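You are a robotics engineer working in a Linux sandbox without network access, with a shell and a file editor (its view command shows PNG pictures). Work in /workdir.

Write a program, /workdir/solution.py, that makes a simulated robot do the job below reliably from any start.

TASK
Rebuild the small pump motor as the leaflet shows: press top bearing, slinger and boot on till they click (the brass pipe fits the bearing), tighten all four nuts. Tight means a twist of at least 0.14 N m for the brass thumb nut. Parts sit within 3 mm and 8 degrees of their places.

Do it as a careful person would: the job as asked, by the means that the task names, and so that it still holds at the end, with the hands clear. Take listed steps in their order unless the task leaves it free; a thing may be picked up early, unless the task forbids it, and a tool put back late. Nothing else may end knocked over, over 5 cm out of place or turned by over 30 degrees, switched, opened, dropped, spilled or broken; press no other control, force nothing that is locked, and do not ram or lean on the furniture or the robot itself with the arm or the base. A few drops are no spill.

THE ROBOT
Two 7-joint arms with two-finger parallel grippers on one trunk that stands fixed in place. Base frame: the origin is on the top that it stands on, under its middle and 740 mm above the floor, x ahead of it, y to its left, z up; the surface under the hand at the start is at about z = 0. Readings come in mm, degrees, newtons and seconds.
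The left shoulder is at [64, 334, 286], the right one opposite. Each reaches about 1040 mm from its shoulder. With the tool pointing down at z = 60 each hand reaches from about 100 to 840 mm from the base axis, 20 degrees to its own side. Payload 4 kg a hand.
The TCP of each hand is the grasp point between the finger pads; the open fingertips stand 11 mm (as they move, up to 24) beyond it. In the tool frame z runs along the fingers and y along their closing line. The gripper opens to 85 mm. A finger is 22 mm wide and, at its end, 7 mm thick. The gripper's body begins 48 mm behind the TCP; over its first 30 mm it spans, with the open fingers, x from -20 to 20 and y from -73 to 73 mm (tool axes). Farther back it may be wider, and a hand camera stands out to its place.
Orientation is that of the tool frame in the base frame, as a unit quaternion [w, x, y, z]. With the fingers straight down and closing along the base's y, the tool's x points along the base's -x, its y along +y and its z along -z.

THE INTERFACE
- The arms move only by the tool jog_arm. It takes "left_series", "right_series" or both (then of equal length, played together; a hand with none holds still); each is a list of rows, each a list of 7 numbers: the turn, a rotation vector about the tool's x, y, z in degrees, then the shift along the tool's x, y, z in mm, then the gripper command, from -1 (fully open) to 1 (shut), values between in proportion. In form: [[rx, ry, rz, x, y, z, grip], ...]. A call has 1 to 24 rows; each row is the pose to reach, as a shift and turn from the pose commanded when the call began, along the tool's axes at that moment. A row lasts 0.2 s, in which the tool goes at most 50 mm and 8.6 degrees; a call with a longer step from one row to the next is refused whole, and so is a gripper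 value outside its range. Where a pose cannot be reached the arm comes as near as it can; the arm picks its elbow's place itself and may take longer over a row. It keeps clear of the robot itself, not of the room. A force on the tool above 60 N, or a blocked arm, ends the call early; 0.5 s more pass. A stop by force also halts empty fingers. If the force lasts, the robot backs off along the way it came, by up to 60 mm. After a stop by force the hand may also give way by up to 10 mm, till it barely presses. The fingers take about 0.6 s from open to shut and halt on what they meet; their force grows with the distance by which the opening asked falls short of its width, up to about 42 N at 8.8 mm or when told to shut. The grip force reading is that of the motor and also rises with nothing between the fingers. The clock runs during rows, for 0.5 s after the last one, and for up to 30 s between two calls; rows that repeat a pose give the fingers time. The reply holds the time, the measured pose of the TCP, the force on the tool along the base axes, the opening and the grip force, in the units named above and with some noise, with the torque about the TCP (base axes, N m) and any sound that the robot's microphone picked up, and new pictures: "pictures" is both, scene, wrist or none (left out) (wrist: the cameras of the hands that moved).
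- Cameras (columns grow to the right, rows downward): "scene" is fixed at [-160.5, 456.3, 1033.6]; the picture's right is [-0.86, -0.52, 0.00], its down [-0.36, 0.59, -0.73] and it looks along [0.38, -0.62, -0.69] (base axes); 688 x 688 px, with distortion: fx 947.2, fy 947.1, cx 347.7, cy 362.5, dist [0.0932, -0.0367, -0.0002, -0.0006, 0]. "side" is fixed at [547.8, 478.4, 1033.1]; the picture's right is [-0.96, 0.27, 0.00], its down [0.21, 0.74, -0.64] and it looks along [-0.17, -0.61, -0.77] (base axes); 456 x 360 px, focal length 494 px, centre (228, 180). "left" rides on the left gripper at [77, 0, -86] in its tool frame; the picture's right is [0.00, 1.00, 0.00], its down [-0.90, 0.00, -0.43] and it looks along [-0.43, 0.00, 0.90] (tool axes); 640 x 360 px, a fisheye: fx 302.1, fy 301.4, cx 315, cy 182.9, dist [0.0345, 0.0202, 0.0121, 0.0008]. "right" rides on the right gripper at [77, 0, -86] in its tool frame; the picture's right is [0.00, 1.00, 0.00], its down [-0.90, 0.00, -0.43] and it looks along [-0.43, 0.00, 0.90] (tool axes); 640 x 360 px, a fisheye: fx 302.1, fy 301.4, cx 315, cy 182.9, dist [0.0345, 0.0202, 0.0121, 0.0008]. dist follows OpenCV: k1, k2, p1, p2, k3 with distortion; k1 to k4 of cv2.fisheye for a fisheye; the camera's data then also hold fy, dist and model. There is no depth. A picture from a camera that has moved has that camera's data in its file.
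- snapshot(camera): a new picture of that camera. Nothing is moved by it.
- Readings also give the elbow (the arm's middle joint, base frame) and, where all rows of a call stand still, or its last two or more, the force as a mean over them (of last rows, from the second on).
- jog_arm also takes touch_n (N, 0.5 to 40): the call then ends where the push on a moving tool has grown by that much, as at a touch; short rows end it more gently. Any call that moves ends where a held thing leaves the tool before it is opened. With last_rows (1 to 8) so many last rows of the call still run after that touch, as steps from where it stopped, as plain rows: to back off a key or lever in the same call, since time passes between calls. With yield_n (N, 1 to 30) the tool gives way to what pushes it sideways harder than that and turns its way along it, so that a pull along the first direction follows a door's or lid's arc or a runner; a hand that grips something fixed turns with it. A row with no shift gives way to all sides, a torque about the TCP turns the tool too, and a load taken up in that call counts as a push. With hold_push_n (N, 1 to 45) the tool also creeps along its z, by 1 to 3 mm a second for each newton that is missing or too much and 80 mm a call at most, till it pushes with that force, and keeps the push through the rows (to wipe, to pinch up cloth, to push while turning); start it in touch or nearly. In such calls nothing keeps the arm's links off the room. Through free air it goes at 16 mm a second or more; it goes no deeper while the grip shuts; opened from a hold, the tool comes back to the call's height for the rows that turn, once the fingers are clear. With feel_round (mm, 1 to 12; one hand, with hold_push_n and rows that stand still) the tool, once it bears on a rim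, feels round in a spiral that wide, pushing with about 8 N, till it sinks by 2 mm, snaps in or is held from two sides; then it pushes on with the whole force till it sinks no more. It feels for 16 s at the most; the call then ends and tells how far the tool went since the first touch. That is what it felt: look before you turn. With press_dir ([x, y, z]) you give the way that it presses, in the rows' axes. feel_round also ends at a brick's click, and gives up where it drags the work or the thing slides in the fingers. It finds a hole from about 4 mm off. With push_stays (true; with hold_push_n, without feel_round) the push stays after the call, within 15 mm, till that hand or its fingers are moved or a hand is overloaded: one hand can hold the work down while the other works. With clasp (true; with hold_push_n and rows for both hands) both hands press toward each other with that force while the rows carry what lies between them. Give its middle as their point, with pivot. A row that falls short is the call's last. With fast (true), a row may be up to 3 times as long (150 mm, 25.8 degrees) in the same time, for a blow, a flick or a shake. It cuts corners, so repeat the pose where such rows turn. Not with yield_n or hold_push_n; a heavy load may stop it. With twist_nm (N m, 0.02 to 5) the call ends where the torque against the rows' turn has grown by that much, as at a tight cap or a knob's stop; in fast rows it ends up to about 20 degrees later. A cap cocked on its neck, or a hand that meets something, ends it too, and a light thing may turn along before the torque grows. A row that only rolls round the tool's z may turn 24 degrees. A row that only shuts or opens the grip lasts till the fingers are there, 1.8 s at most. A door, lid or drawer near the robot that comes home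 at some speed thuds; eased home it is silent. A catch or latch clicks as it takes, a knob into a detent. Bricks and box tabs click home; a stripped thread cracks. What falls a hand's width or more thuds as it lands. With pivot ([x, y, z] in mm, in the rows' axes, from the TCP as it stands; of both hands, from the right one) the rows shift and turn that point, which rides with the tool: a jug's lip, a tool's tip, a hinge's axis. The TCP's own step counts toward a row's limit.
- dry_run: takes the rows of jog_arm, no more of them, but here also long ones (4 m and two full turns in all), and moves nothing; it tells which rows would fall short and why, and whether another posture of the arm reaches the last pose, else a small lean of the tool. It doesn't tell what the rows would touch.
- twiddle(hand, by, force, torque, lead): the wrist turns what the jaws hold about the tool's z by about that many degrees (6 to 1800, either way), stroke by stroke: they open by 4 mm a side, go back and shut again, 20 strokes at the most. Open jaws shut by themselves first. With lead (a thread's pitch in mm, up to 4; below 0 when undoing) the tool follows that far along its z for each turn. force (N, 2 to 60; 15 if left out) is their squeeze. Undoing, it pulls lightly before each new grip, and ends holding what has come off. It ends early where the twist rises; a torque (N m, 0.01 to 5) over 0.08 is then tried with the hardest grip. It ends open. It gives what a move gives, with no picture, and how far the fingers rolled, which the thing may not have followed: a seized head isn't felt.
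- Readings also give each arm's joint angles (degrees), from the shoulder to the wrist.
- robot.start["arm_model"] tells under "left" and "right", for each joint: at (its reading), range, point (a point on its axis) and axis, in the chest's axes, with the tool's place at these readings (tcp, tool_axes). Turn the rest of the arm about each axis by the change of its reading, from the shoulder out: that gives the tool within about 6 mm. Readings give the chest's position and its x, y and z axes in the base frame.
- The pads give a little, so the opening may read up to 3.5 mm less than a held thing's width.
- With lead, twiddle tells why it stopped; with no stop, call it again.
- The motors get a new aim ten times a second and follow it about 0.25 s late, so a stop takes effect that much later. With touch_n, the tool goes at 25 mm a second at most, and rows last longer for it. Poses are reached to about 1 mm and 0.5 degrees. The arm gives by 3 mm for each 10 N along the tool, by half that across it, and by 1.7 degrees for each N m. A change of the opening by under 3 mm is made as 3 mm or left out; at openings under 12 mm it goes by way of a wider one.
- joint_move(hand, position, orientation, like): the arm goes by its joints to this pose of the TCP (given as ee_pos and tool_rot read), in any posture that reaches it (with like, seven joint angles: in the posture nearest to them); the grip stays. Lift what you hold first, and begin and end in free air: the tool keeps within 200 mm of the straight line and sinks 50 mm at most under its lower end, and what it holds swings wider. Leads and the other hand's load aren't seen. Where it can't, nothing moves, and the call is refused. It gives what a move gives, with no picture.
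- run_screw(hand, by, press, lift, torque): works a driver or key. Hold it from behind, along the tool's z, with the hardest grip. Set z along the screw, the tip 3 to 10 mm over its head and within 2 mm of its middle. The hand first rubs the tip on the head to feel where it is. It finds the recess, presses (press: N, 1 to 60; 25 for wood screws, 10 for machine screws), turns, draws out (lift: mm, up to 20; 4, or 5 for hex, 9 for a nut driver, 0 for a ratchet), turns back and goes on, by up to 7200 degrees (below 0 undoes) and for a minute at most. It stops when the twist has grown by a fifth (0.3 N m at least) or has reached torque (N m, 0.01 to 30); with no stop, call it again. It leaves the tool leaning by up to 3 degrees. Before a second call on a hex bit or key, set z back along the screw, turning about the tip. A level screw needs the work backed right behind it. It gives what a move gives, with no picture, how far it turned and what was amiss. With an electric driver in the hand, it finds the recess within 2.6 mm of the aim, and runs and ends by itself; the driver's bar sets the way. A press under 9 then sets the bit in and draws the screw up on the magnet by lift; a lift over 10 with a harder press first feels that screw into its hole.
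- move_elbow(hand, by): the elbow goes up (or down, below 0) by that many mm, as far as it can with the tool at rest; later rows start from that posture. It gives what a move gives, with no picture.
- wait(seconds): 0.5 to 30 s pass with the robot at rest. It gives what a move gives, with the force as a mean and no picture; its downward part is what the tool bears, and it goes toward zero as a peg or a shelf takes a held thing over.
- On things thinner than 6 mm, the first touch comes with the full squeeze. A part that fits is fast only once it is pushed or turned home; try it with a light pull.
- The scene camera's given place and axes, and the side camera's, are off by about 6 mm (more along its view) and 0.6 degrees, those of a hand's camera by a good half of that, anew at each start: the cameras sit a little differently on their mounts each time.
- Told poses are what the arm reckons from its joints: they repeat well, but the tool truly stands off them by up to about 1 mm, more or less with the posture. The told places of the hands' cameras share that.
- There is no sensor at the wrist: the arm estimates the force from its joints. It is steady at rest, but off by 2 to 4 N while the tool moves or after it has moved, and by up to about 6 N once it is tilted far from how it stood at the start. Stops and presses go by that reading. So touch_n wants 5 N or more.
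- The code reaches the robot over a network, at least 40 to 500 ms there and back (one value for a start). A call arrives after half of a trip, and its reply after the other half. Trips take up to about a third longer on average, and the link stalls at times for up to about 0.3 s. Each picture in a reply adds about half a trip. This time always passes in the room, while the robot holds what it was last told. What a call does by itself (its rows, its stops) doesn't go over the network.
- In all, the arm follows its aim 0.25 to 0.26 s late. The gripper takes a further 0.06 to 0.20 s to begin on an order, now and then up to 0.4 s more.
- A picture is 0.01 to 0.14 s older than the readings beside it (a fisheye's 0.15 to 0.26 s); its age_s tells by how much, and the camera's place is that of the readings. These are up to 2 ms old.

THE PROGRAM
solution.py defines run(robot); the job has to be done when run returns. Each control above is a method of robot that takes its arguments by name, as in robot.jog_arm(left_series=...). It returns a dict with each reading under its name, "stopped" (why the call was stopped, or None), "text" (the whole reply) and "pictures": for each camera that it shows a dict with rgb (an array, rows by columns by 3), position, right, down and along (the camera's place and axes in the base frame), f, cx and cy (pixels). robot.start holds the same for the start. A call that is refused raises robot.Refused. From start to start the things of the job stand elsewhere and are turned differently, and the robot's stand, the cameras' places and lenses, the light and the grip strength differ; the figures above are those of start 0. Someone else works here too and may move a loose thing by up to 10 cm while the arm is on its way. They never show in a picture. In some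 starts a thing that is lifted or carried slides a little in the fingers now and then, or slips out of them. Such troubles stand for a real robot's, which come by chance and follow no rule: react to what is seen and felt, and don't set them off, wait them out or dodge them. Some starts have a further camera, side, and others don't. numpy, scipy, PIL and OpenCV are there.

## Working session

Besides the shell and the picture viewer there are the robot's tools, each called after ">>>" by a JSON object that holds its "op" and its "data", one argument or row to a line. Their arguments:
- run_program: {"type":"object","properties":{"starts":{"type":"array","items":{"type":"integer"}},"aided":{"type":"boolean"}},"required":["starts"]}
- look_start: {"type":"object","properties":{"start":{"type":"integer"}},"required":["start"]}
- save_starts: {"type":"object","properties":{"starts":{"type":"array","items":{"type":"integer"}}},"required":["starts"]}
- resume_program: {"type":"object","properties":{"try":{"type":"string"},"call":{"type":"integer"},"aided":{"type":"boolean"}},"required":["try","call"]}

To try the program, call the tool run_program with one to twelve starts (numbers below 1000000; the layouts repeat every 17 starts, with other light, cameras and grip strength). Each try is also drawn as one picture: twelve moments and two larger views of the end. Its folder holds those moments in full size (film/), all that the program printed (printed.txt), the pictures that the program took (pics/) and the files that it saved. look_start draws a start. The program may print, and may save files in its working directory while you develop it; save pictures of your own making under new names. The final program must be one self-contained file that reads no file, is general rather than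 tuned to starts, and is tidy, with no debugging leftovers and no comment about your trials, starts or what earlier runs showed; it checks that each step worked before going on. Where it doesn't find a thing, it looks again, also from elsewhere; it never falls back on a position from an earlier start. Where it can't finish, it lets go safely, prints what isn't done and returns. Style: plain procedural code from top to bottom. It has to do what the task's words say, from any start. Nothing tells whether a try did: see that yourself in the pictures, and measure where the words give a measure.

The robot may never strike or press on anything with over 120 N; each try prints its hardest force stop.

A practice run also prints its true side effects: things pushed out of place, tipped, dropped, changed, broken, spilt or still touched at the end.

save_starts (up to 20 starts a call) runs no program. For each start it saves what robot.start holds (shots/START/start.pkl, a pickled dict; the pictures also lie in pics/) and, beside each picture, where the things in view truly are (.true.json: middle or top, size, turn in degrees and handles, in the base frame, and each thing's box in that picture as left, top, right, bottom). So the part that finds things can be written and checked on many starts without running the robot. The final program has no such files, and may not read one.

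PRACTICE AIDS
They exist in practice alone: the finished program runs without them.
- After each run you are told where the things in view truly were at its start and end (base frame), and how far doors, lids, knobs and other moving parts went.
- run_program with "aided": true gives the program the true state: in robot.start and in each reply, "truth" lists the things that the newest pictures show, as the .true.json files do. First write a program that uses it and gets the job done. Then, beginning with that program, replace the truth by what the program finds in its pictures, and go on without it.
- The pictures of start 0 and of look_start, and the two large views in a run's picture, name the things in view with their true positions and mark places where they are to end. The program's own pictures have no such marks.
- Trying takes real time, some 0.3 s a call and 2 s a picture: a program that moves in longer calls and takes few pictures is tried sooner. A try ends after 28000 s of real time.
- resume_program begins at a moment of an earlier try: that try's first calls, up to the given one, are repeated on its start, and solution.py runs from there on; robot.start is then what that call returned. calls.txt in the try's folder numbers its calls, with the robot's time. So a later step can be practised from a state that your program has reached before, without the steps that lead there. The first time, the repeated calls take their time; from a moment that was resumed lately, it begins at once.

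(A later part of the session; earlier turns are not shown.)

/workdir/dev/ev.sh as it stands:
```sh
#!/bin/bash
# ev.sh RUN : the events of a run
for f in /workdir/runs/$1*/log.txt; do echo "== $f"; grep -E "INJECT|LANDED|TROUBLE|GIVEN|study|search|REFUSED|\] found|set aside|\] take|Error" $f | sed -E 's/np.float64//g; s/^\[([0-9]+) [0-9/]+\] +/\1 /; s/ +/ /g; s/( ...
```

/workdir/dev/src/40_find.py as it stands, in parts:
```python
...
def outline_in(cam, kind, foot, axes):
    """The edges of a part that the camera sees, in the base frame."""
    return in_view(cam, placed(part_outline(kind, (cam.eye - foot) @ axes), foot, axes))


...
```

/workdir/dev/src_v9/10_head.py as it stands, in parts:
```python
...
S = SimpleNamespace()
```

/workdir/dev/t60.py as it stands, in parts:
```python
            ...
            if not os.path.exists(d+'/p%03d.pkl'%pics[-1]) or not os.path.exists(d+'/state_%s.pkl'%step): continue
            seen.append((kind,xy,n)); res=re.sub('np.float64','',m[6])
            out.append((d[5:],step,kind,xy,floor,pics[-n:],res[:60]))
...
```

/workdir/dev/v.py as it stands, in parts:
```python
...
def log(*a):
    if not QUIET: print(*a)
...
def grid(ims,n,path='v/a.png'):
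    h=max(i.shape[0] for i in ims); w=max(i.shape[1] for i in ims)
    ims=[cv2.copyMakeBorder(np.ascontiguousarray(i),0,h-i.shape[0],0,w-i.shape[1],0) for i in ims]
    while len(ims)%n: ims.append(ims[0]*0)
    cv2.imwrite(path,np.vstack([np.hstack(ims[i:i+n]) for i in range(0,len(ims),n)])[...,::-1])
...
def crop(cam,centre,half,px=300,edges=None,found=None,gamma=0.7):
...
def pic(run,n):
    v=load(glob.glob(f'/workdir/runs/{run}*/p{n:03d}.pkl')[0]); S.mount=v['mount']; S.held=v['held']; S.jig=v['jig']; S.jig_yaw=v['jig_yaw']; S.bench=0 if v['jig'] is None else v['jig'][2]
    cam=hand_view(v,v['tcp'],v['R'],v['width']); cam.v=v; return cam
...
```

```bash
cd /workdir; dev/ev.sh 035_start214 0 200 | head -70
```

```text
== /workdir/runs/035_start214/log.txt
27 TROUBLE the spring is no longer where it was 
44 found 20 of 20
44 search [('spr', [431.0, -470.0], 0, 0, (0.37), (3.63)), ('spr', [-38.0, -279.0], 0, 0, (0.05), (0.47))]
53 study spring [ 431.1 -469.9] 0 3 [([431.1, -470.4], 0, 0, 0, (0.49), (4.7))]
53 take spring [ 438.2 -458. 24.1 240. -55. ] 41.0
62 set aside spring [460.3 -59. 24.1 114.5 -55. ]
71 take spring [454.8 -46.2 26.7 9.5 0. ] 41.0
86 take bearing [ 480.5 -223.9 27.6 20. 0. ] 42
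103 set aside bearing [ 455.6 -391.9 27.6 19.6 0. ]
111 take bearing [ 483.1 -300.5 27.6 300. 0. ] 42
121 TROUBLE the bearing slipped out of the fingers 
136 found 19 of 19
136 search [('bea', [262.0, -7.0], 41, 0, (0.23), (2.01)), ('bea', [98.0, -562.0], 90, 0, (0.1), (0.93)), ('bea', [377.0, -713.0], 53, 0, (0.07), (0.6)), ('bea', [-38.0, -286.0], 43, 0, (0.05), (0.45)
143 study bearing [261.8 -7. ] 0.0 3 [([261.8, -11.5], 90, 276, 0, (0.06), (0.71)), ([257.9, -8.0], 28, 342, 0, (0.07), (0.69)), ([262.3, -11.5], 90, 96, 0, (0.06), (0.67))]
151 study bearing [ 98.1 -562.4] 0.0 2 [([99.6, -551.7], 60, 40, 0, (0.06), (0.55)), ([109.3, -550.1], 90, 202, 0, (0.05), (0.49)), ([105.5, -548.1], 80, 216, 0, (0.03), (0.27))]
159 study bearing [ 376.5 -712.7] 0.0 2 [([366.7, -708.8], 67, 270, 0, (0.06), (0.49)), ([384.3, -721.1], 90, 90, 0, (0.04), (0.38)), ([369.1, -722.9], 80, 84, 0, (0.03), (0.23))]
166 search [('bea', [335.0, -216.0], 64, 20, (0.1), (0.99)), ('bea', [379.0, -153.0], 0, 32, (0.06), (0.74)), ('bea', [419.0, -250.0], 67, 23, (0.07), (0.71)), ('bea', [380.0, -231.0], 0, 20, (0.05), 
178 study bearing [ 335.4 -216. ] 19.5 3 [([340.3, -231.7], 69, 180, 16, (0.08), (0.81)), ([336.4, -227.8], 90, 348, 21, (0.04), (0.41)), ([323.1, -219.4], 37, -9, 19, (0.02), (0.22))]
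184 study bearing [ 379.3 -153.2] 32.0 3 [([380.3, -151.2], 0, 0, 32, (0.05), (0.58)), ([369.0, -150.7], 60, 174, 30, (0.05), (0.45)), ([384.7, -159.1], 60, 326, 32, (0.04), (0.42))]
194 study bearing [ 418.7 -249.5] 22.62 3 [([410.4, -228.8], 90, 184, 19, (0.05), (0.52)), ([410.4, -228.8], 90, 4, 19, (0.05), (0.52)), ([408.5, -252.9], 58, 138, 23, (0.05), (0.5))]
208 found 18 of 19
208 search [('bea', [79.0, -495.0], 60, 0, (0.08), (0.82)), ('bea', [158.0, -396.0], 90, 0, (0.06), (0.69))]
216 study bearing [ 79.3 -495. ] 0.0 3 [([95.0, -502.8], 53, 332, 0, (0.02), (0.23)), ([97.0, -498.4], 90, 134, 0, (0.01), (0.16)), ([97.0, -498.4], 90, 314, 0, (0.01), (0.16))]
226 study bearing [ 158.1 -395.9] 0.0 3 [([158.1, -398.8], 90, 0, 0, (0.06), (0.66)), ([158.1, -398.8], 90, 180, 0, (0.06), (0.66)), ([166.9, -403.3], 90, 296, 0, (0.03), (0.37))]
232 search [('bea', [331.0, -209.0], 90, 20, (0.09), (1.02)), ('bea', [381.0, -235.0], 0, 20, (0.07), (0.83)), ('bea', [343.0, -220.0], 90, 23, (0.07), (0.81))]
244 study bearing [ 331.5 -209.2] 20.12 3 [([329.5, -204.8], 67, 180, 16, (0.07), (0.72)), ([336.4, -226.3], 90, 348, 21, (0.04), (0.46)), ([338.3, -198.9], 90, 20, 20, (0.03), (0.37))]
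256 study bearing [ 381.3 -234.7] 19.5 3 [([379.9, -230.8], 0, 0, 18, (0.05), (0.62)), ([383.3, -239.1], 58, 282, 18, (0.06), (0.62)), ([377.9, -226.4], 41, 122, 20, (0.06), (0.61))]
266 study bearing [ 343.3 -219.9] 22.62 3 [([341.8, -225.8], 67, 180, 20, (0.07), (0.64)), ([337.4, -228.6], 90, 24, 24, (0.04), (0.49)), ([344.7, -214.5], 90, 333, 23, (0.04), (0.42))]
271 TROUBLE the hand has no room to take the bearing 
287 found 19 of 19
287 search [('bea', [262.0, -7.0], 41, 0, (0.22), (1.92)), ('bea', [96.0, -561.0], 90, 0, (0.09), (0.9)), ('bea', [377.0, -716.0], 67, 0, (0.06), (0.56)), ('bea', [-38.0, -286.0], 43, 0, (0.04), (0.43
294 study bearing [262.1 -6.8] 0.0 3 [([260.6, -8.3], 23, 200, 0, (0.08), (0.8)), ([257.7, -7.8], 30, 346, 0, (0.07), (0.73)), ([262.6, -10.7], 90, 274, 0, (0.06), (0.71))]
302 study bearing [ 95.6 -561.4] 0.0 2 [([98.6, -550.7], 60, 40, 0, (0.07), (0.56)), ([105.4, -549.7], 90, 219, 0, (0.05), (0.45)), ([106.5, -548.6], 80, 216, 0, (0.03), (0.27))]
310 study bearing [ 377. -715.6] 0.0 2 [([391.7, -708.7], 69, 270, 0, (0.05), (0.45)), ([369.1, -721.0], 90, 94, 0, (0.04), (0.38)), ([371.6, -722.9], 80, 84, 0, (0.03), (0.25))]
317 search [('bea', [347.0, -222.0], 65, 22, (0.09), (0.92)), ('bea', [380.0, -153.0], 0, 32, (0.06), (0.73)), ('bea', [409.0, -207.0], 90, 31, (0.07), (0.71)), ('bea', [380.0, -232.0], 23, 20, (0.06)
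329 study bearing [ 347.2 -222.4] 22.0 3 [([358.9, -223.8], 50, 156, 22, (0.06), (0.59)), ([345.7, -212.6], 90, 156, 23, (0.04), (0.51)), ([345.7, -212.6], 90, 336, 23, (0.04), (0.51))]
335 study bearing [ 380.3 -152.7] 32.0 3 [([380.8, -151.7], 0, 0, 32, (0.05), (0.57)), ([371.5, -150.7], 60, 184, 33, (0.04), (0.44)), ([384.7, -160.0], 60, 321, 32, (0.04), (0.4))]
343 study bearing [ 408.5 -207.5] 31.38 3 [([397.1, -192.3], 90, 276, 33, (0.07), (0.77)), ([397.1, -192.3], 90, 96, 33, (0.07), (0.77)), ([414.8, -215.3], 56, 204, 26, (0.06), (0.61))]
357 found 18 of 19
357 search [('bea', [79.0, -495.0], 60, 0, (0.08), (0.8))]
365 study bearing [ 79.3 -494.9] 0.0 3 [([99.5, -500.7], 73, 318, 0, (0.02), (0.22)), ([99.0, -499.3], 90, 132, 0, (0.01), (0.16)), ([89.2, -512.1], 90, 180, 0, (0.01), (0.15))]
371 search [('bea', [331.0, -210.0], 90, 21, (0.09), (1.01)), ('bea', [381.0, -235.0], 0, 20, (0.07), (0.77)), ('bea', [380.0, -172.0], 90, 10, (0.05), (0.54))]
383 study bearing [ 331.5 -209.6] 20.75 3 [([330.5, -208.7], 67, 180, 16, (0.07), (0.76)), ([330.0, -224.8], 90, 336, 23, (0.04), (0.45)), ([338.8, -199.3], 90, 18, 21, (0.03), (0.37))]
395 study bearing [ 380.8 -235.2] 19.5 3 [([371.0, -235.6], 58, 186, 20, (0.07), (0.69)), ([378.4, -231.8], 0, 0, 20, (0.06), (0.67)), ([383.8, -240.1], 90, 332, 20, (0.05), (0.54))]
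405 study bearing [ 379.6 -172.3] 10.5 3 [([378.1, -180.1], 56, 266, 16, (0.03), (0.33)), ([377.2, -169.4], 90, 78, 10, (0.03), (0.27)), ([366.3, -175.2], 0, 0, 5, (0.01), (0.08))]
410 take bearing [258.6 -9. 26.7 379.5 -10. ] 42.0
416 TROUBLE the fingers missed the bearing 
432 found 19 of 19
432 search [('bea', [262.0, -8.0], 41, 0, (0.23), (2.02)), ('bea', [263.0, -9.0], 49, 0, (0.22), (1.98)), ('bea', [86.0, -554.0], 90, 0, (0.09), (0.84)), ('bea', [376.0, -718.0], 69, 0, (0.07), (0.63)
439 study bearing [262.3 -8.4] 0.0 3 [([262.8, -12.4], 90, 276, 0, (0.06), (0.69)), ([257.9, -8.9], 30, 340, 0, (0.06), (0.68)), ([262.8, -12.4], 90, 96, 0, (0.06), (0.67))]
445 study bearing [ 86.2 -554.4] 0.0 2 [([101.9, -549.6], 90, 54, 0, (0.05), (0.47)), ([101.9, -549.6], 90, 234, 0, (0.05), (0.47)), ([93.5, -541.6], 53, 26, 0, (0.05), (0.46))]
451 search [('bea', [346.0, -223.0], 67, 22, (0.09), (0.91)), ('bea', [398.0, -268.0], 90, 27, (0.06), (0.75)), ('bea', [379.0, -153.0], 0, 32, (0.06), (0.73)), ('bea', [377.0, -233.0], 0, 20, (0.06),
463 study bearing [ 346.2 -223.4] 22.0 3 [([357.9, -230.3], 48, 180, 23, (0.06), (0.63)), ([346.7, -210.2], 90, 156, 23, (0.04), (0.5)), ([346.7, -210.2], 90, 336, 23, (0.04), (0.5))]
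474 study bearing [ 397.6 -268.3] 27.0 3 [([386.4, -258.5], 58, 276, 28, (0.05), (0.54)), ([398.6, -262.9], 60, 118, 24, (0.05), (0.46)), ([383.9, -263.9], 90, 255, 30, (0.04), (0.45))]
483 study bearing [ 379.3 -153.2] 32.0 3 [([379.3, -152.2], 0, 0, 30, (0.04), (0.5)), ([388.6, -163.0], 90, 304, 34, (0.04), (0.43)), ([388.6, -163.0], 90, 124, 34, (0.04), (0.43))]
497 found 18 of 19
497 search [('bea', [79.0, -494.0], 60, 0, (0.08), (0.81)), ('bea', [376.0, -718.0], 69, 0, (0.07), (0.63))]
505 study bearing [ 79.3 -494.5] 0.0 3 [([94.5, -503.8], 53, 327, 0, (0.02), (0.24)), ([96.5, -497.4], 90, 130, 0, (0.01), (0.15)), ([96.5, -497.4], 90, 310, 0, (0.01), (0.15))]
508 study bearing [ 376. -718.1] 0.0 1 [([383.4, -713.2], 53, 270, 0, (0.12), (0.74)), ([369.6, -721.1], 90, 81, 0, (0.02), (0.18)), ([369.6, -721.1], 90, 261, 0, (0.02), (0.18))]
515 search [('bea', [331.0, -210.0], 90, 20, (0.09), (1.01)), ('bea', [379.0, -233.0], 0, 20, (0.06), (0.76))]
527 study bearing [ 331.5 -210.2] 19.5 3 [([330.0, -208.3], 67, 180, 16, (0.07), (0.74)), ([336.4, -225.8], 90, 346, 21, (0.04), (0.45)), ([337.3, -195.4], 90, 20, 18, (0.03), (0.39))]
539 study bearing [ 379.3 -233.2] 19.5 3 [([383.7, -241.0], 60, 286, 20, (0.07), (0.65)), ([379.8, -231.2], 0, 0, 18, (0.05), (0.61)), ([378.8, -226.3], 44, 96, 20, (0.06), (0.57))]
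545 TROUBLE the plain bearing was not found 
561 found 19 of 19
561 search [('bea', [262.0, -8.0], 41, 0, (0.22), (1.96)), ('bea', [94.0, -560.0], 90, 0, (0.1), (0.96)), ('bea', [384.0, -713.0], 53, 0, (0.07), (0.54)), ('bea', [-38.0, -286.0], 44, 0, (0.04), (0.42
568 study bearing [262.3 -8.2] 0.0 3 [([260.3, -9.7], 21, 189, 0, (0.07), (0.76)), ([261.9, -9.7], 17, 342, 0, (0.07), (0.72)), ([264.3, -12.2], 90, 274, 0, (0.06), (0.7))]
576 study bearing [ 94.1 -560.4] 0.0 2 [([99.1, -551.2], 60, 40, 0, (0.07), (0.56)), ([101.9, -546.7], 90, 210, 0, (0.04), (0.44)), ([106.9, -547.6], 80, 204, 0, (0.03), (0.21))]
584 study bearing [ 383.8 -713.2] 0.0 2 [([371.1, -708.8], 67, 272, 0, (0.06), (0.46)), ([398.5, -720.6], 90, 86, 0, (0.04), (0.39)), ([389.7, -693.5], 90, 182, 0, (0.02), (0.25))]
591 search [('bea', [335.0, -216.0], 64, 20, (0.09), (0.9)), ('bea', [379.0, -153.0], 0, 32, (0.07), (0.76)), ('bea', [407.0, -207.0], 90, 31, (0.07), (0.7)), ('bea', [377.0, -232.0], 0, 20, (0.06), (
```

```bash
cd /workdir; export OMP_NUM_THREADS=1; for f in runs/035_*/log.txt; do tail -n 1 $f | cut -c1-40; done; awk -F'[][ ]' '$2>=111 && $2<=123' runs/035_start214/log.txt | sed 's/np.float64//g' | cut -c1-190; grep -B1 "pinpoint spring" runs/035_start218/log.txt | cut -c1-80; cat > dev/t73.py <<'E'
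exec(open('dev/v.py').read())
import re
t=open('runs/035_start218/log.txt').read()
ns=[int(x) for x in re.findall(r'picture (\d+) \d+\n.*pinpoint spring',t)]
ims=[]
for n in ns[2:4]:
    c=pic('035_start218',n)
    ims+= [crop(c,[390,-399,4],45,400,outline_in(c,'spring',np.array([390,-399,S.bench]),np.eye(3))),crop(c,[390,-399,4],45,400)]
grid(ims,4)
E
python3 dev/t73.py
```

```text
[692 1967/3594]     picture 151 25
[1122 3991/5794]     picture 378 2
[1195 3479/6144]     picture 299 25
[141 441/609]     picture 48 1
[111 284/440]     jog_a  [ 455.1 -391.5   65.5   19.6    0. ] w 40.7 g0 F [0.9 0.6 2.5] 
[111 284/440] take bearing [ 483.1 -300.5   27.6  300.     0. ] 42
[111 284/440] travel [ 483.1 -300.5   64.6  300.     0. ] [[456.0, -391.0, 165.0], [483.0, -300.0, 85.0]]
[112 285/442]     jog_a  [ 455.6 -391.3  165.2   19.6    0. ] w 40.7 g0 F [-0.8 -0.2  0.5] 
[113 291/447]     joint  [ 482.7 -300.9   84.7  -60.    -0. ] w 40.7 g0 F [ 0.6 -0.1  1.4] 
[114 292/448]     jog_a  [ 483.3 -300.8   64.7  -60.    -0. ] w 40.7 g0 F [-0.2  0.5  2. ] 
[115 293/452]     jog_a  [ 483.2 -300.9   65.   -60.    -0. ] w 40.7 g0 F [-0.3  0.5  1.8] 
[115 293/452]     picture 34 2
[115 293/452] pinpoint bearing [-0.7 -0.7] 0.53 0.64
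[115 293/452]    fit [0.4 0.1 0. ] 0.76
[116 294/453]     jog_a  [ 481.8 -301.1   37.2  -60.    -0. ] w 40.7 g0 F [-0.3 -0.9  2.1] 
[117 296/454]     jog_a {'touch_n': 9} [ 482.3 -301.1   27.5  -60.    -0. ] w 40.7 g0 F [ 0.  -0.8  2.6] 
[118 297/458]     jog_a  [ 482.3 -301.2   27.3  -60.    -0. ] w 29.5 g44 F [-0.1 -0.8  2.7] 
[118 297/458]     picture 35 2
[118 297/458] gauge bearing 0.7 [-0.29, -0.43, 0.08, 0.0] 0.66
[119 298/460]     jog_a  [ 482.5 -301.3   57.3  -60.    -0. ] w 29.5 g44 F [-0.2 -0.1 -1. ] 
[119 298/460] travel [ 379.9 -231.6   74.4    0.     0. ] [[483.0, -301.0, 128.0], [380.0, -232.0, 248.0]]
[120 300/462]     jog_a  [ 482.3 -301.1  127.8  -60.    -0. ] w 29.5 g44 F [0.4 0.4 0.4] 
[121 302/467]     joint  [ 410.8 -245.   220.5  -16.    -0.2] w 0.0 g29 F [-0.5  0.7  0.4] stopped : the held thing left the tool heard: thud
[121 302/467] TROUBLE the bearing slipped out of the fingers 
[122 304/468]     jog_a  [ 410.8 -244.7  220.5  -16.    -0.2] w 7.9 g0 F [-0.3  0.6  0.5]  heard: thud
[122 304/469] travel [ 439.8 -201.2  300.     0.     0. ] [[411.0, -245.0, 220.0], [440.0, -201.0, 300.0]]
[123 306/471]     joint  [ 439.9 -201.   300.4    0.    -0. ] w 7.9 g0 F [0.6 0.3 0.4]  heard: thud
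[23 80/138]     picture 10 1
[23 80/138] pinpoint spring [-0.7  0. ] 0.03 0.02
--
[49 175/272]     picture 19 1
[49 175/272] pinpoint spring [-0.7  0. ] 0.55 0.59
--
[82 269/389]     picture 29 1
[82 269/389] pinpoint spring [-0.7  0. ] 0.12 0.23
--
[109 349/492]     picture 38 1
[109 349/492] pinpoint spring [0. 0.] 0.13 0.22
--
[136 429/596]     picture 47 1
[136 429/596] pinpoint spring [0.7 0. ] 0.11 0.17
```

View /workdir/v/a.png

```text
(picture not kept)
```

```bash
cd /workdir; grep -E "TROUBLE|=== step|set aside|\] take|study|foot|inspect (spacer|spring)" runs/035_start216/log.txt | sed 's/np.float64//g' | cut -c1-150 | grep -B4 -A3 TROUBLE | head -80
```

```text
[51 133/226] take spring [ 260.8 -527.9   26.6   48.9    0. ] 41.0
[65 160/267] foot [-0.2, 0.3, 30.8] seat 26
[72 172/289] foot [-1.2, 2.5, 29.1] seat 26
[78 185/309] foot [-1.7, 2.6, 28.8] seat 26
[79 186/310] TROUBLE the spring does not go down to its seat 
[80 192/319] set aside spring [ 500.2 -109.1   25.1    9.5    0. ]
[102 233/381] take spring [ 500.8 -107.9   26.6    9.5    0. ] 41.0
[114 256/412] foot [0.0, -0.4, 31.5] seat 26
--
[283 599/1033] take bearing [ 350.8 -377.9   27.6   -0.7    0. ] 42
[297 622/1083] foot [0.1, -0.1, 115.4] seat 117
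[300 626/1090] === step 8 after call 300 set the pipe on the top bearing
[300 626/1090] take pipe [ 287.5 -443.6   72.2    0.     0. ] 32.4
[307 637/1107] TROUBLE the pipe slipped out of the fingers 
[329 721/1260] study pipe [ 288.1 -439.6] 0 3 [([286.0, -438.6], 0, 0, 0, (0.29), (3.03)), ([286.0, -437.0], 180, 0, 0, (0.18), (1.87)), ([286.0, -446
[329 721/1261] take pipe [ 286.  -438.6   72.2    0.     0. ] 32.4
[341 756/1306] foot [0.3, 0.2, 125.5] seat 125.7
--
[409 876/1567] take spacer [215.8 -92.9  26.9 336.3   0. ] 26
[425 899/1601] foot [0.6, 0.1, 129.3] seat 110
[434 914/1629] foot [-2.4, 3.8, 109.9] seat 110
[437 918/1636] inspect spacer 0.34 0.42 4 0.87
[437 918/1636] TROUBLE the spacer does not sit in its place 
[456 973/1717] study spacer [ 421.4 -722.5] 0.0 1 [([422.8, -718.2], 56, 268, 0, (0.24), (1.0)), ([416.1, -721.4], 90, 87, 0, (0.06), (0.32)), ([418.2
[467 997/1751] study spacer [ 363.8 -154.3] 0.0 3 [([370.6, -151.6], 50, 288, 0, (0.06), (0.41)), ([370.2, -148.4], 53, 34, 0, (0.05), (0.34)), ([368.
[477 1026/1793] study spacer [ 350.6 -293.5] 0.0 3 [([357.0, -286.5], 90, 82, 0, (0.05), (0.39)), ([357.0, -286.5], 90, 262, 0, (0.05), (0.39)), ([345
--
[629 1416/2435] take spacer [ 494.8 -641.7   26.9   55.     0. ] 26
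[644 1445/2476] foot [0.1, -0.2, 129.0] seat 110
[653 1461/2509] foot [-3.3, 0.3, 110.1] seat 110
[656 1464/2516] inspect spacer 0.38 0.45 4 0.83
[656 1464/2516] TROUBLE the spacer does not sit in its place 
[675 1521/2605] study spacer [ 420.9 -722.5] 0.0 1 [([415.5, -718.1], 56, 268, 0, (0.23), (0.96)), ([415.0, -721.9], 90, 86, 0, (0.06), (0.33)), ([425
[685 1544/2643] study spacer [ 349.  -296.2] 0.0 3 [([350.1, -286.7], 80, 276, 0, (0.05), (0.32)), ([347.9, -296.8], 90, 94, 0, (0.03), (0.27)), ([347
[694 1585/2699] study spacer [ 364.7 -155.9] 0.0 3 [([360.8, -152.2], 47, 6, 0, (0.05), (0.32)), ([361.5, -151.5], 90, 8, 0, (0.04), (0.29)), ([361.5,
--
[768 1828/3106] foot [0.3, -0.3, 128.3] seat 124.8
[776 1846/3141] foot [-2.0, 3.4, 123.8] seat 124.8
[780 1966/3330] === step 17 after call 780 run on nut 2
[780 1966/3330] take nut [ 506.1 -355.6   28.6  190.     0. ] 33.4
[788 1979/3348] TROUBLE the nut slipped out of the fingers 
[815 2056/3452] study nut [ 508.1 -354.9] 0 3 [([505.0, -353.1], 180, 0, 0, (0.25), (2.49)), ([505.5, -352.1], 0, 0, 0, (0.3), (2.29)), ([505.0, -352.
[815 2056/3455] take nut [ 498.9 -359.2   27.    45.   -40. ] 33.4
[824 2084/3482] set aside nut [ 270.3 -630.2   26.3  176.    45. ]
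--
[865 2209/3649] take nut [464.4 -46.6  25.4 110.  -50. ] 33.4
[873 2228/3675] set aside nut [ 206.3 -616.1   26.3    8.    45. ]
[888 2268/3735] study nut [ 185.8 -617.9] 0 2 [([166.8, -619.9], 170, 264, 0, (0.28), (2.07)), ([171.1, -619.8], 10, 120, 0, (0.3), (1.68)), ([173.1, 
[888 2268/3735] take nut [ 166.7 -621.3   26.5  444.    -5. ] 33.4
[895 2288/3767] TROUBLE there is no free spot for the nut 
[896 2300/3782] set aside nut [ 202.  -588.    26.3  184.7   45. ]
[898 2311/3801] set aside nut [ 199.6 -604.4   26.3   -1.7   45. ]
[913 2337/3837] study nut [ 185.8 -602.9] 0 2 [([178.3, -601.3], 164, 201, 0, (0.36), (2.65)), ([178.0, -601.8], 0, 0, 0, (0.39), (2.57)), ([171.8, -6
```

```bash
cd /workdir; awk -F'[][ ]' '$2>=419 && $2<=438' runs/035_start216/log.txt | sed 's/np.float64//g' | cut -c1-260; grep -E "=== step" runs/035_start210/log.txt | awk '{print $2,$5}' | tr '\n' ';'; echo; grep -E "calibration|foot" runs/035_start216/log.txt | cut -c1-100 | tr '\n' ';'; echo;  grep -E "calibration|foot" runs/035_start210/log.txt | cut -d']' -f2- | cut -c1-100 | tr '\n' ';'
```

```text
[419 891/1590]     joint  [ 416.  -199.   175.1  -45.    -0. ] w 14.0 g40 F [-1.  -0.4 -1.2] 
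[420 892/1593]     jog_a  [ 415.7 -198.5  175.4  -45.    -0. ] w 14.0 g40 F [-1.1 -0.4 -1.1] 
[420 892/1593]     picture 104 12
[420 892/1593] gauge spacer 0.41 [-0.2, 0.02, -0.62, 0.0] 0.58
[421 893/1594]     jog_a  [ 415.7 -199.3  161.5  -45.    -0. ] w 14.0 g40 F [-0.3  0.3 -2.3] 
[422 895/1596]     jog_a {'touch_n': 7} [ 416.1 -199.1  155.7  -45.    -0. ] w 14.0 g40 F [0.  0.9 0. ] stopped in row 4 : TOUCH
[423 896/1597]     jog_a {'touch_n': 5} [ 416.3 -199.   155.7  -45.    -0. ] w 14.0 g40 F [ 0.6  0.6 -0.8] stopped in row 4 : TOUCH
[424 897/1599]     jog_a {'touch_n': 7} [ 416.2 -199.   155.7  -45.    -0. ] w 14.0 g39 F [ 0.3  0.1 -0.5] stopped in row 3 : TOUCH
[425 899/1601]     jog_a {'touch_n': 5} [ 416.4 -198.9  155.7  -45.    -0. ] w 14.0 g40 F [ 0.8  0.3 -0.4] stopped in row 3 : TOUCH
[425 899/1601] foot [0.6, 0.1, 129.3] seat 110
[426 899/1602]     jog_a  [ 416.2 -199.   161.1  -45.    -0. ] w 14.0 g39 F [ 0.   0.2 -0.2] 
[427 901/1605]     jog_a  [ 415.9 -199.1  174.8  -45.    -0. ] w 14.0 g40 F [ 0.9  0.  -1.9] 
[427 901/1605]     picture 105 12
[427 901/1605] gauge spacer 0.45 [-0.26, 0.03, -1.31, 0.0] 0.45
[428 902/1606]     jog_a  [ 415.8 -199.   159.8  -45.    -0. ] w 14.0 g40 F [ 0.5  0.  -0.9] 
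[429 903/1608]     jog_a {'touch_n': 7} [ 416.  -198.9  153.6  -45.    -0. ] w 14.0 g40 F [-0.8  0.5  0.3] stopped in row 4 : TOUCH
[430 904/1609]     jog_a {'touch_n': 5} [ 416.1 -198.8  153.6  -45.    -0. ] w 14.0 g39 F [-0.5  0.2  0.2] stopped in row 3 : TOUCH
[431 905/1611]     jog_a {'touch_n': 7} [ 416.2 -198.8  153.6  -45.    -0. ] w 14.0 g40 F [-0.7  0.3  0.1] stopped in row 2 : TOUCH
[432 907/1612]     jog_a {'touch_n': 5} [ 416.2 -198.8  153.6  -45.    -0. ] w 14.0 g40 F [-1.1  0.2 -0.1] stopped in row 3 : TOUCH
[433 913/1624]     jog_a {'hold_push_n': 8, 'feel_round': 3} [ 413.5 -195.2  135.   -45.    -0. ] w 14.0 g40 F [-2.2  0.9  1.8] stopped in row 4 : it sank and bears again, or is held from two sides the right tool went since the first touch: [-2.5, 3.5, -18.9]
[434 914/1629]     jog_a {'touch_n': 5} [ 413.9 -195.1  135.   -45.    -0. ] w 14.0 g40 F [-1.5  0.5  1.4] stopped in row 2 : TOUCH
[434 914/1629] foot [-2.4, 3.8, 109.9] seat 110
[435 915/1631]     jog_a  [ 413.9 -195.1  134.9  -45.    -0. ] w 24.8 g0 F [-1.6  0.4  0.7] 
[436 917/1632]     jog_a  [ 413.9 -195.3  195.   -45.    -0. ] w 24.8 g0 F [ 0.   0.1 -0.8] 
[437 918/1636]     jog_a  [ 417.  -197.9  194.8  -45.    -0. ] w 44.8 g0 F [-0.1  1.  -0.1] 
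[437 918/1636]     picture 106 12
[437 918/1636] inspect spacer 0.34 0.42 4 0.87
[437 918/1636] TROUBLE the spacer does not sit in its place 
[438 919/1637]     jog_a  [ 417.  -197.8  194.8  -45.    -0. ] w 52.7 g0 F [-0.1  0.9  0. ] 
56/116] 0;56/119] 1;224/360] 2;297/468] 3;346/536] 4;382/589] 5;444/685] 6;471/740] 7;521/843] 8;548/899] 9;566/964] 10;585/1000] 11;618/1078] 12;663/1154] 13;712/1233] 14;740/1279] 15;793/1368] 16;957/1617] 17;1111/1864] 18;1283/2142] 19;1447/2390] 20;1802/3358] 21;1858/3459] 22;1858/3459] 23;1917/3529] 24;1942/3565] 25;
[9 32/50] calibration [  -1.7    1.5   -0.1   -0.4   -0.3   -0.1  382.1 -231.7   -0.    -0. ] 0.38;[20 63/104] calibration [  -2.3    3.8  -10.2   -0.6   -0.1   -0.1  380.8 -232.9   -0.1   -0.5] 0.48;[65 160/267] foot [-0.2, 0.3, 30.8] seat 26;[72 172/289] foot [-1.2, 2.5, 29.1] seat 26;[78 185/309] foot [-1.7, 2.6, 28.8] seat 26;[114 256/412] foot [0.0, -0.4, 31.5] seat 26;[121 271/440] foot [-1.8, 0.2, 29.2] seat 26;[125 276/451] foot [0.0, 0.7, 26.2] seat 26;[164 355/568] foot [-0.1, 0.3, 25.4] seat 24.5;[182 401/636] foot [-0.2, 1.2, 20.7] seat 22;[198 430/682] foot [-0.2, 1.3, 28.9] seat 22;[210 465/762] foot [-0.1, 2.1, 28.2] seat 22;[215 477/789] foot [-1.5, 1.3, 20.7] seat 22;[230 508/859] foot [-0.5, 0.4, 74.3] seat 76;[264 566/972] foot [-0.2, -0.0, 102.6] seat 103.5;[297 622/1083] foot [0.1, -0.1, 115.4] seat 117;[341 756/1306] foot [0.3, 0.2, 125.5] seat 125.7;[380 826/1457] foot [0.4, 0.2, 123.0] seat 98;[389 844/1518] foot [-3.9, 0.5, 96.1] seat 98;[425 899/1601] foot [0.6, 0.1, 129.3] seat 110;[434 914/1629] foot [-2.4, 3.8, 109.9] seat 110;[571 1328/2278] foot [0.3, 0.3, 129.0] seat 110;[580 1343/2308] foot [-3.3, 0.5, 110.2] seat 110;[617 1398/2395] foot [0.0, 0.4, 128.2] seat 110;[626 1413/2428] foot [-2.6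, 3.0, 109.1] seat 110;[644 1445/2476] foot [0.1, -0.2, 129.0] seat 110;[653 1461/2509] foot [-3.3, 0.3, 110.1] seat 110;[768 1828/3106] foot [0.3, -0.3, 128.3] seat 124.8;[776 1846/3141] foot [-2.0, 3.4, 123.8] seat 124.8;[969 2485/4060] foot [0.1, 0.0, 127.7] seat 124.8;[974 2491/4072] foot [0.1, -0.1, 127.1] seat 124.8;[993 2630/4298] foot [0.1, 0.2, 128.4] seat 124.8;[1001 2646/4332] foot [-1.4, 2.6, 123.7] seat 124.8;[1020 2794/4596] foot [0.1, 0.3, 128.6] seat 124.8;[1028 2811/4633] foot [-3.2, -0.1, 123.8] seat 124.8;[1114 3333/5838] foot [0.5, 0.8, 146.3] seat 131.5;[1123 3346/5901] foot [1.0, 1.3, 130.9] seat 131.5;[1145 3381/5984] foot [-0.7, -0.7, 32.2] seat 12;[1154 3396/6008] foot [-2.4, -2.6, 10.5] seat 12;[1172 3429/6065] foot [-0.1, 0.5, 67.3] seat 62.7;[1180 3450/6107] foot [-3.1, -0.3, 60.2] seat 62.7;
 calibration [   2.6   -4.4    0.5    0.    -0.2   -0.1  379.7 -231.     0.    -0.3] 0.8; foot [1.4, -0.2, 25.9] seat 26; foot [0.1, -0.2, 23.5] seat 24.5; foot [0.0, -0.4, 21.8] seat 22; foot [-0.3, 0.5, 21.7] seat 22; foot [0.2, 0.2, 76.2] seat 76; foot [-0.1, 0.2, 103.0] seat 103.5; foot [-0.4, 0.3, 116.3] seat 117; foot [-0.0, 0.6, 126.7] seat 125.7; foot [0.8, -0.6, 99.4] seat 98; foot [0.3, -0.4, 113.0] seat 110; foot [0.3, -0.3, 111.9] seat 110; foot [0.1, 0.0, 109.4] seat 110; foot [-0.4, 0.1, 110.8] seat 110; foot [-0.5, -0.8, 109.6] seat 110; foot [-0.3, 0.1, 124.1] seat 124.8; foot [0.5, -0.3, 125.1] seat 124.8; foot [0.0, -0.4, 124.5] seat 124.8; foot [0.2, -0.8, 124.8] seat 124.8; foot [0.5, -0.5, 131.5] seat 131.5; foot [0.0, -0.3, 12.2] seat 12; foot [-0.1, -0.1, 60.8] seat 62.7;
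```

```bash
cd /workdir; awk -F'[][ ]' '$2>=478 && $2<=1200' runs/035_start216/log.txt | grep -E "TROUBLE|=== step|set aside|\] take|study|inspect|found" | sed -E 's/np.float64//g; s/(found [0-9]+ of [0-9]+).*/\1/' | cut -c1-175 | head -90
```

```text
[484 1064/1866] study spacer [ 380.5 -148. ] 29.5 3 [([380.9, -149.6], 51, 0, 30, (0.12), (0.79)), ([385.8, -148.0], 53, 50, 30, (0.09), (0.64)), ([376.1, -141.0], 90, 126, 30
[490 1082/1898] study spacer [ 382.8 -233.4] 129.45 3 [([382.8, -223.3], 90, 178, 136, (0.08), (0.65)), ([377.0, -230.7], 90, 30, 129, (0.07), (0.55)), ([383.4, -224.8], 32, 4
[497 1102/1931] study spacer [ 421.3 -197.4] 122.55 3 [([426.1, -202.3], 90, 63, 123, (0.08), (0.66)), ([426.1, -202.3], 90, 243, 123, (0.08), (0.66)), ([424.0, -202.2], 90, 3
[511 1146/1996] found 11 of 12
[521 1185/2056] study spacer [ 395.1 -155.1] 0.0 3 [([398.3, -155.7], 90, 153, 0, (0.04), (0.33)), ([398.3, -155.7], 90, 333, 0, (0.04), (0.33)), ([401.0, -155.7], 50, 156, 0,
[529 1230/2136] study spacer [ 415.9 -197.5] 107.5 3 [([414.3, -199.7], 0, 0, 108, (0.16), (1.22)), ([415.9, -199.7], 90, 348, 108, (0.14), (1.13)), ([415.9, -199.7], 90, 168,
[536 1262/2178] study spacer [ 408.9 -231.6] 124.38 3 [([410.5, -224.6], 90, 336, 126, (0.05), (0.36)), ([410.5, -224.6], 90, 156, 126, (0.05), (0.36)), ([405.6, -226.8], 60, 
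[538 1277/2196] inspect spacer 0.47 0.49 6 0.87
[538 1277/2196] === step 13 after call 538 fit spacer 2
[538 1277/2197] take spacer [ 175.9 -299.3   28.1  335.    30. ] 26
[546 1292/2218] set aside spacer [ 354.2 -368.4   28.1  -47.8   30. ]
[555 1303/2239] take spacer [ 350.8 -362.9   26.9  312.2    0. ] 26
[583 1346/2315] inspect spacer 0.43 0.45 4 0.83
[583 1346/2315] === step 14 after call 583 fit spacer 3
[583 1346/2317] take spacer [ 106.9 -170.6   28.1   40.    20. ] 26
[592 1362/2338] set aside spacer [ 353.5 -366.8   28.1  -42.1   20. ]
[601 1376/2361] take spacer [ 350.8 -362.9   26.9  -47.1    0. ] 26
[629 1416/2435] inspect spacer 0.47 0.49 4 0.88
[629 1416/2435] === step 15 after call 629 fit spacer 4
[629 1416/2435] take spacer [ 494.8 -641.7   26.9   55.     0. ] 26
[656 1464/2516] inspect spacer 0.38 0.45 4 0.83
[656 1464/2516] TROUBLE the spacer does not sit in its place 
[672 1497/2566] found 8 of 9
[675 1521/2605] study spacer [ 420.9 -722.5] 0.0 1 [([415.5, -718.1], 56, 268, 0, (0.23), (0.96)), ([415.0, -721.9], 90, 86, 0, (0.06), (0.33)), ([425.8, -719.3], 34, 98, 0, (
[685 1544/2643] study spacer [ 349.  -296.2] 0.0 3 [([350.1, -286.7], 80, 276, 0, (0.05), (0.32)), ([347.9, -296.8], 90, 94, 0, (0.03), (0.27)), ([347.9, -289.8], 56, 92, 0, (
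[694 1585/2699] study spacer [ 364.7 -155.9] 0.0 3 [([360.8, -152.2], 47, 6, 0, (0.05), (0.32)), ([361.5, -151.5], 90, 8, 0, (0.04), (0.29)), ([361.5, -151.5], 90, 188, 0, (0.
[700 1623/2771] study spacer [ 343.8 -196.9] 108.12 3 [([342.8, -194.7], 0, 0, 110, (0.16), (1.26)), ([342.2, -194.8], 90, 252, 109, (0.14), (1.13)), ([342.2, -194.8], 90, 72,
[707 1644/2805] study spacer [ 420.4 -208. ] 122.5 3 [([415.6, -210.2], 90, 198, 123, (0.11), (0.84)), ([415.6, -210.2], 90, 18, 123, (0.11), (0.84)), ([416.6, -209.4], 0, 0, 
[713 1662/2834] study spacer [ 342.4 -197.4] 129.43 3 [([351.5, -199.6], 90, 154, 129, (0.06), (0.49)), ([355.0, -199.5], 32, 48, 123, (0.06), (0.43)), ([352.0, -199.6], 90, 4
[727 1694/2889] found 8 of 9
[737 1728/2942] study spacer [ 395.2 -155.9] 0.0 3 [([397.8, -155.8], 76, 165, 0, (0.06), (0.39)), ([398.4, -156.9], 90, 333, 0, (0.04), (0.34)), ([399.5, -158.5], 0, 0, 0, (0
[743 1762/3004] study spacer [ 382.  -232.9] 127.5 3 [([381.5, -235.1], 90, 266, 125, (0.08), (0.64)), ([381.5, -235.1], 90, 86, 125, (0.08), (0.64)), ([382.6, -234.5], 90, 16
[749 1789/3043] study spacer [ 377.3 -145. ] 32.0 3 [([384.2, -149.8], 53, 290, 33, (0.11), (0.72)), ([374.5, -153.5], 90, 240, 33, (0.09), (0.7)), ([374.5, -153.5], 90, 60, 3
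[752 1805/3064] inspect spacer 0.36 0.41 4 0.85
[752 1805/3064] === step 16 after call 752 run on nut 1
[752 1805/3065] take nut [ 403.4 -106.9   28.6   50.     0. ] 33.4
[780 1966/3330] inspect nut 0.66 0.66 2 0.83
[780 1966/3330] === step 17 after call 780 run on nut 2
[780 1966/3330] take nut [ 506.1 -355.6   28.6  190.     0. ] 33.4
[788 1979/3348] TROUBLE the nut slipped out of the fingers 
[804 2016/3398] found 7 of 7
[815 2056/3452] study nut [ 508.1 -354.9] 0 3 [([505.0, -353.1], 180, 0, 0, (0.25), (2.49)), ([505.5, -352.1], 0, 0, 0, (0.3), (2.29)), ([505.0, -352.8], 14, 87, 0, (0.3), (2.
[815 2056/3455] take nut [ 498.9 -359.2   27.    45.   -40. ] 33.4
[824 2084/3482] set aside nut [ 270.3 -630.2   26.3  176.    45. ]
[839 2140/3550] study nut [ 290.8 -632.9] 0 2 [([292.4, -630.6], 90, 172, 0, (0.29), (2.35)), ([288.8, -630.6], 90, -6, 0, (0.22), (1.77)), ([291.3, -631.3], 17, 345, 0, (0.26
[839 2140/3551] take nut [ 282.8 -629.3   27.6  172.5   35. ] 33.4
[846 2161/3573] set aside nut [463.1 -47.5  24.3 112.7 -55. ]
[865 2209/3648] study nut [455.8 -32.9] 0 3 [([460.5, -36.0], 180, 0, 0, (0.33), (3.3)), ([459.2, -35.5], 16, 328, 0, (0.27), (2.0)), ([459.8, -36.0], 0, 0, 0, (0.26), (1.99))
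[865 2209/3649] take nut [464.4 -46.6  25.4 110.  -50. ] 33.4
[873 2228/3675] set aside nut [ 206.3 -616.1   26.3    8.    45. ]
[888 2268/3735] study nut [ 185.8 -617.9] 0 2 [([166.8, -619.9], 170, 264, 0, (0.28), (2.07)), ([171.1, -619.8], 10, 120, 0, (0.3), (1.68)), ([173.1, -617.1], 90, 212, 0, (0.2
[888 2268/3735] take nut [ 166.7 -621.3   26.5  444.    -5. ] 33.4
[895 2288/3767] TROUBLE there is no free spot for the nut 
[896 2300/3782] set aside nut [ 202.  -588.    26.3  184.7   45. ]
[898 2311/3801] set aside nut [ 199.6 -604.4   26.3   -1.7   45. ]
[913 2337/3837] study nut [ 185.8 -602.9] 0 2 [([178.3, -601.3], 164, 201, 0, (0.36), (2.65)), ([178.0, -601.8], 0, 0, 0, (0.39), (2.57)), ([171.8, -603.4], 90, 12, 0, (0.27),
[928 2373/3885] found 7 of 7
[928 2373/3887] take nut [ 172.6 -603.5   28.   381.   -25. ] 33.4
[936 2397/3920] set aside nut [ 214.5 -602.    26.3  181.1   45. ]
[955 2456/4013] study nut [ 230.8 -602.9] 0 3 [([241.8, -599.8], 0, 0, 0, (0.31), (2.43)), ([243.9, -602.9], 180, 0, 0, (0.22), (2.2)), ([241.5, -599.8], 157, 310, 0, (0.21), 
[955 2456/4013] take nut [ 241.8 -599.8   28.6    0.     0. ] 33.4
[978 2601/4247] inspect nut 0.72 0.72 -2 0.78
[978 2601/4247] === step 18 after call 978 run on nut 3
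[978 2601/4247] take nut [ 432.8 -404.3   28.6  350.     0. ] 33.4
[1005 2767/4549] inspect nut 0.64 0.64 2 0.87
[1005 2767/4549] === step 19 after call 1005 run on nut 4
[1005 2767/4549] take nut [ 475.4 -416.9   28.6   40.     0. ] 33.4
[1032 2923/4814] inspect nut 0.7 0.7 -2 0.79
[1032 2923/4814] === step 20 after call 1032 tighten the nuts
[1039 2992/4967] inspect nut 0.7 0.7 -2 0.83
[1046 3064/5233] inspect nut 0.66 0.66 0 0.83
[1053 3150/5416] inspect nut 0.68 0.68 2 0.84
[1060 3221/5570] inspect nut 0.67 0.71 4 0.9
[1067 3241/5623] inspect nut 0.67 0.7 6 0.9
[1074 3260/5677] inspect nut 0.71 0.71 2 0.92
[1081 3284/5738] inspect nut 0.69 0.69 0 0.96
[1081 3284/5738] === step 21 after call 1081 fit the slinger
[1081 3284/5739] take slinger [ 116.2 -409.1   29.7  305.    35. ] 29.0
[1089 3297/5758] set aside slinger [ 342.8 -380.2   29.2   -9.6   35. ]
[1098 3310/5780] take slinger [ 335.8 -377.9   27.8  360.4    0. ] 29.0
[1129 3356/5944] inspect slinger 0.39 0.39 -2 0.72
[1129 3356/5944] === step 22 after call 1129 press the slinger on
[1129 3356/5944] === step 23 after call 1129 fit the capacitor
[1129 3356/5944] take capacitor [ 267.4 -174.9   59.9   25.     0. ] 37.0
[1157 3400/6014] inspect capacitor 0.73 0.73 2 0.6
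[1157 3400/6014] === step 24 after call 1157 fit the boot
[1157 3400/6014] take boot [ 291.5 -125.5   29.5  350.     0. ] 42.6
[1183 3453/6113] inspect boot 0.75 0.75 2 0.94
[1183 3453/6113] === step 25 after call 1183 press the boot on
```

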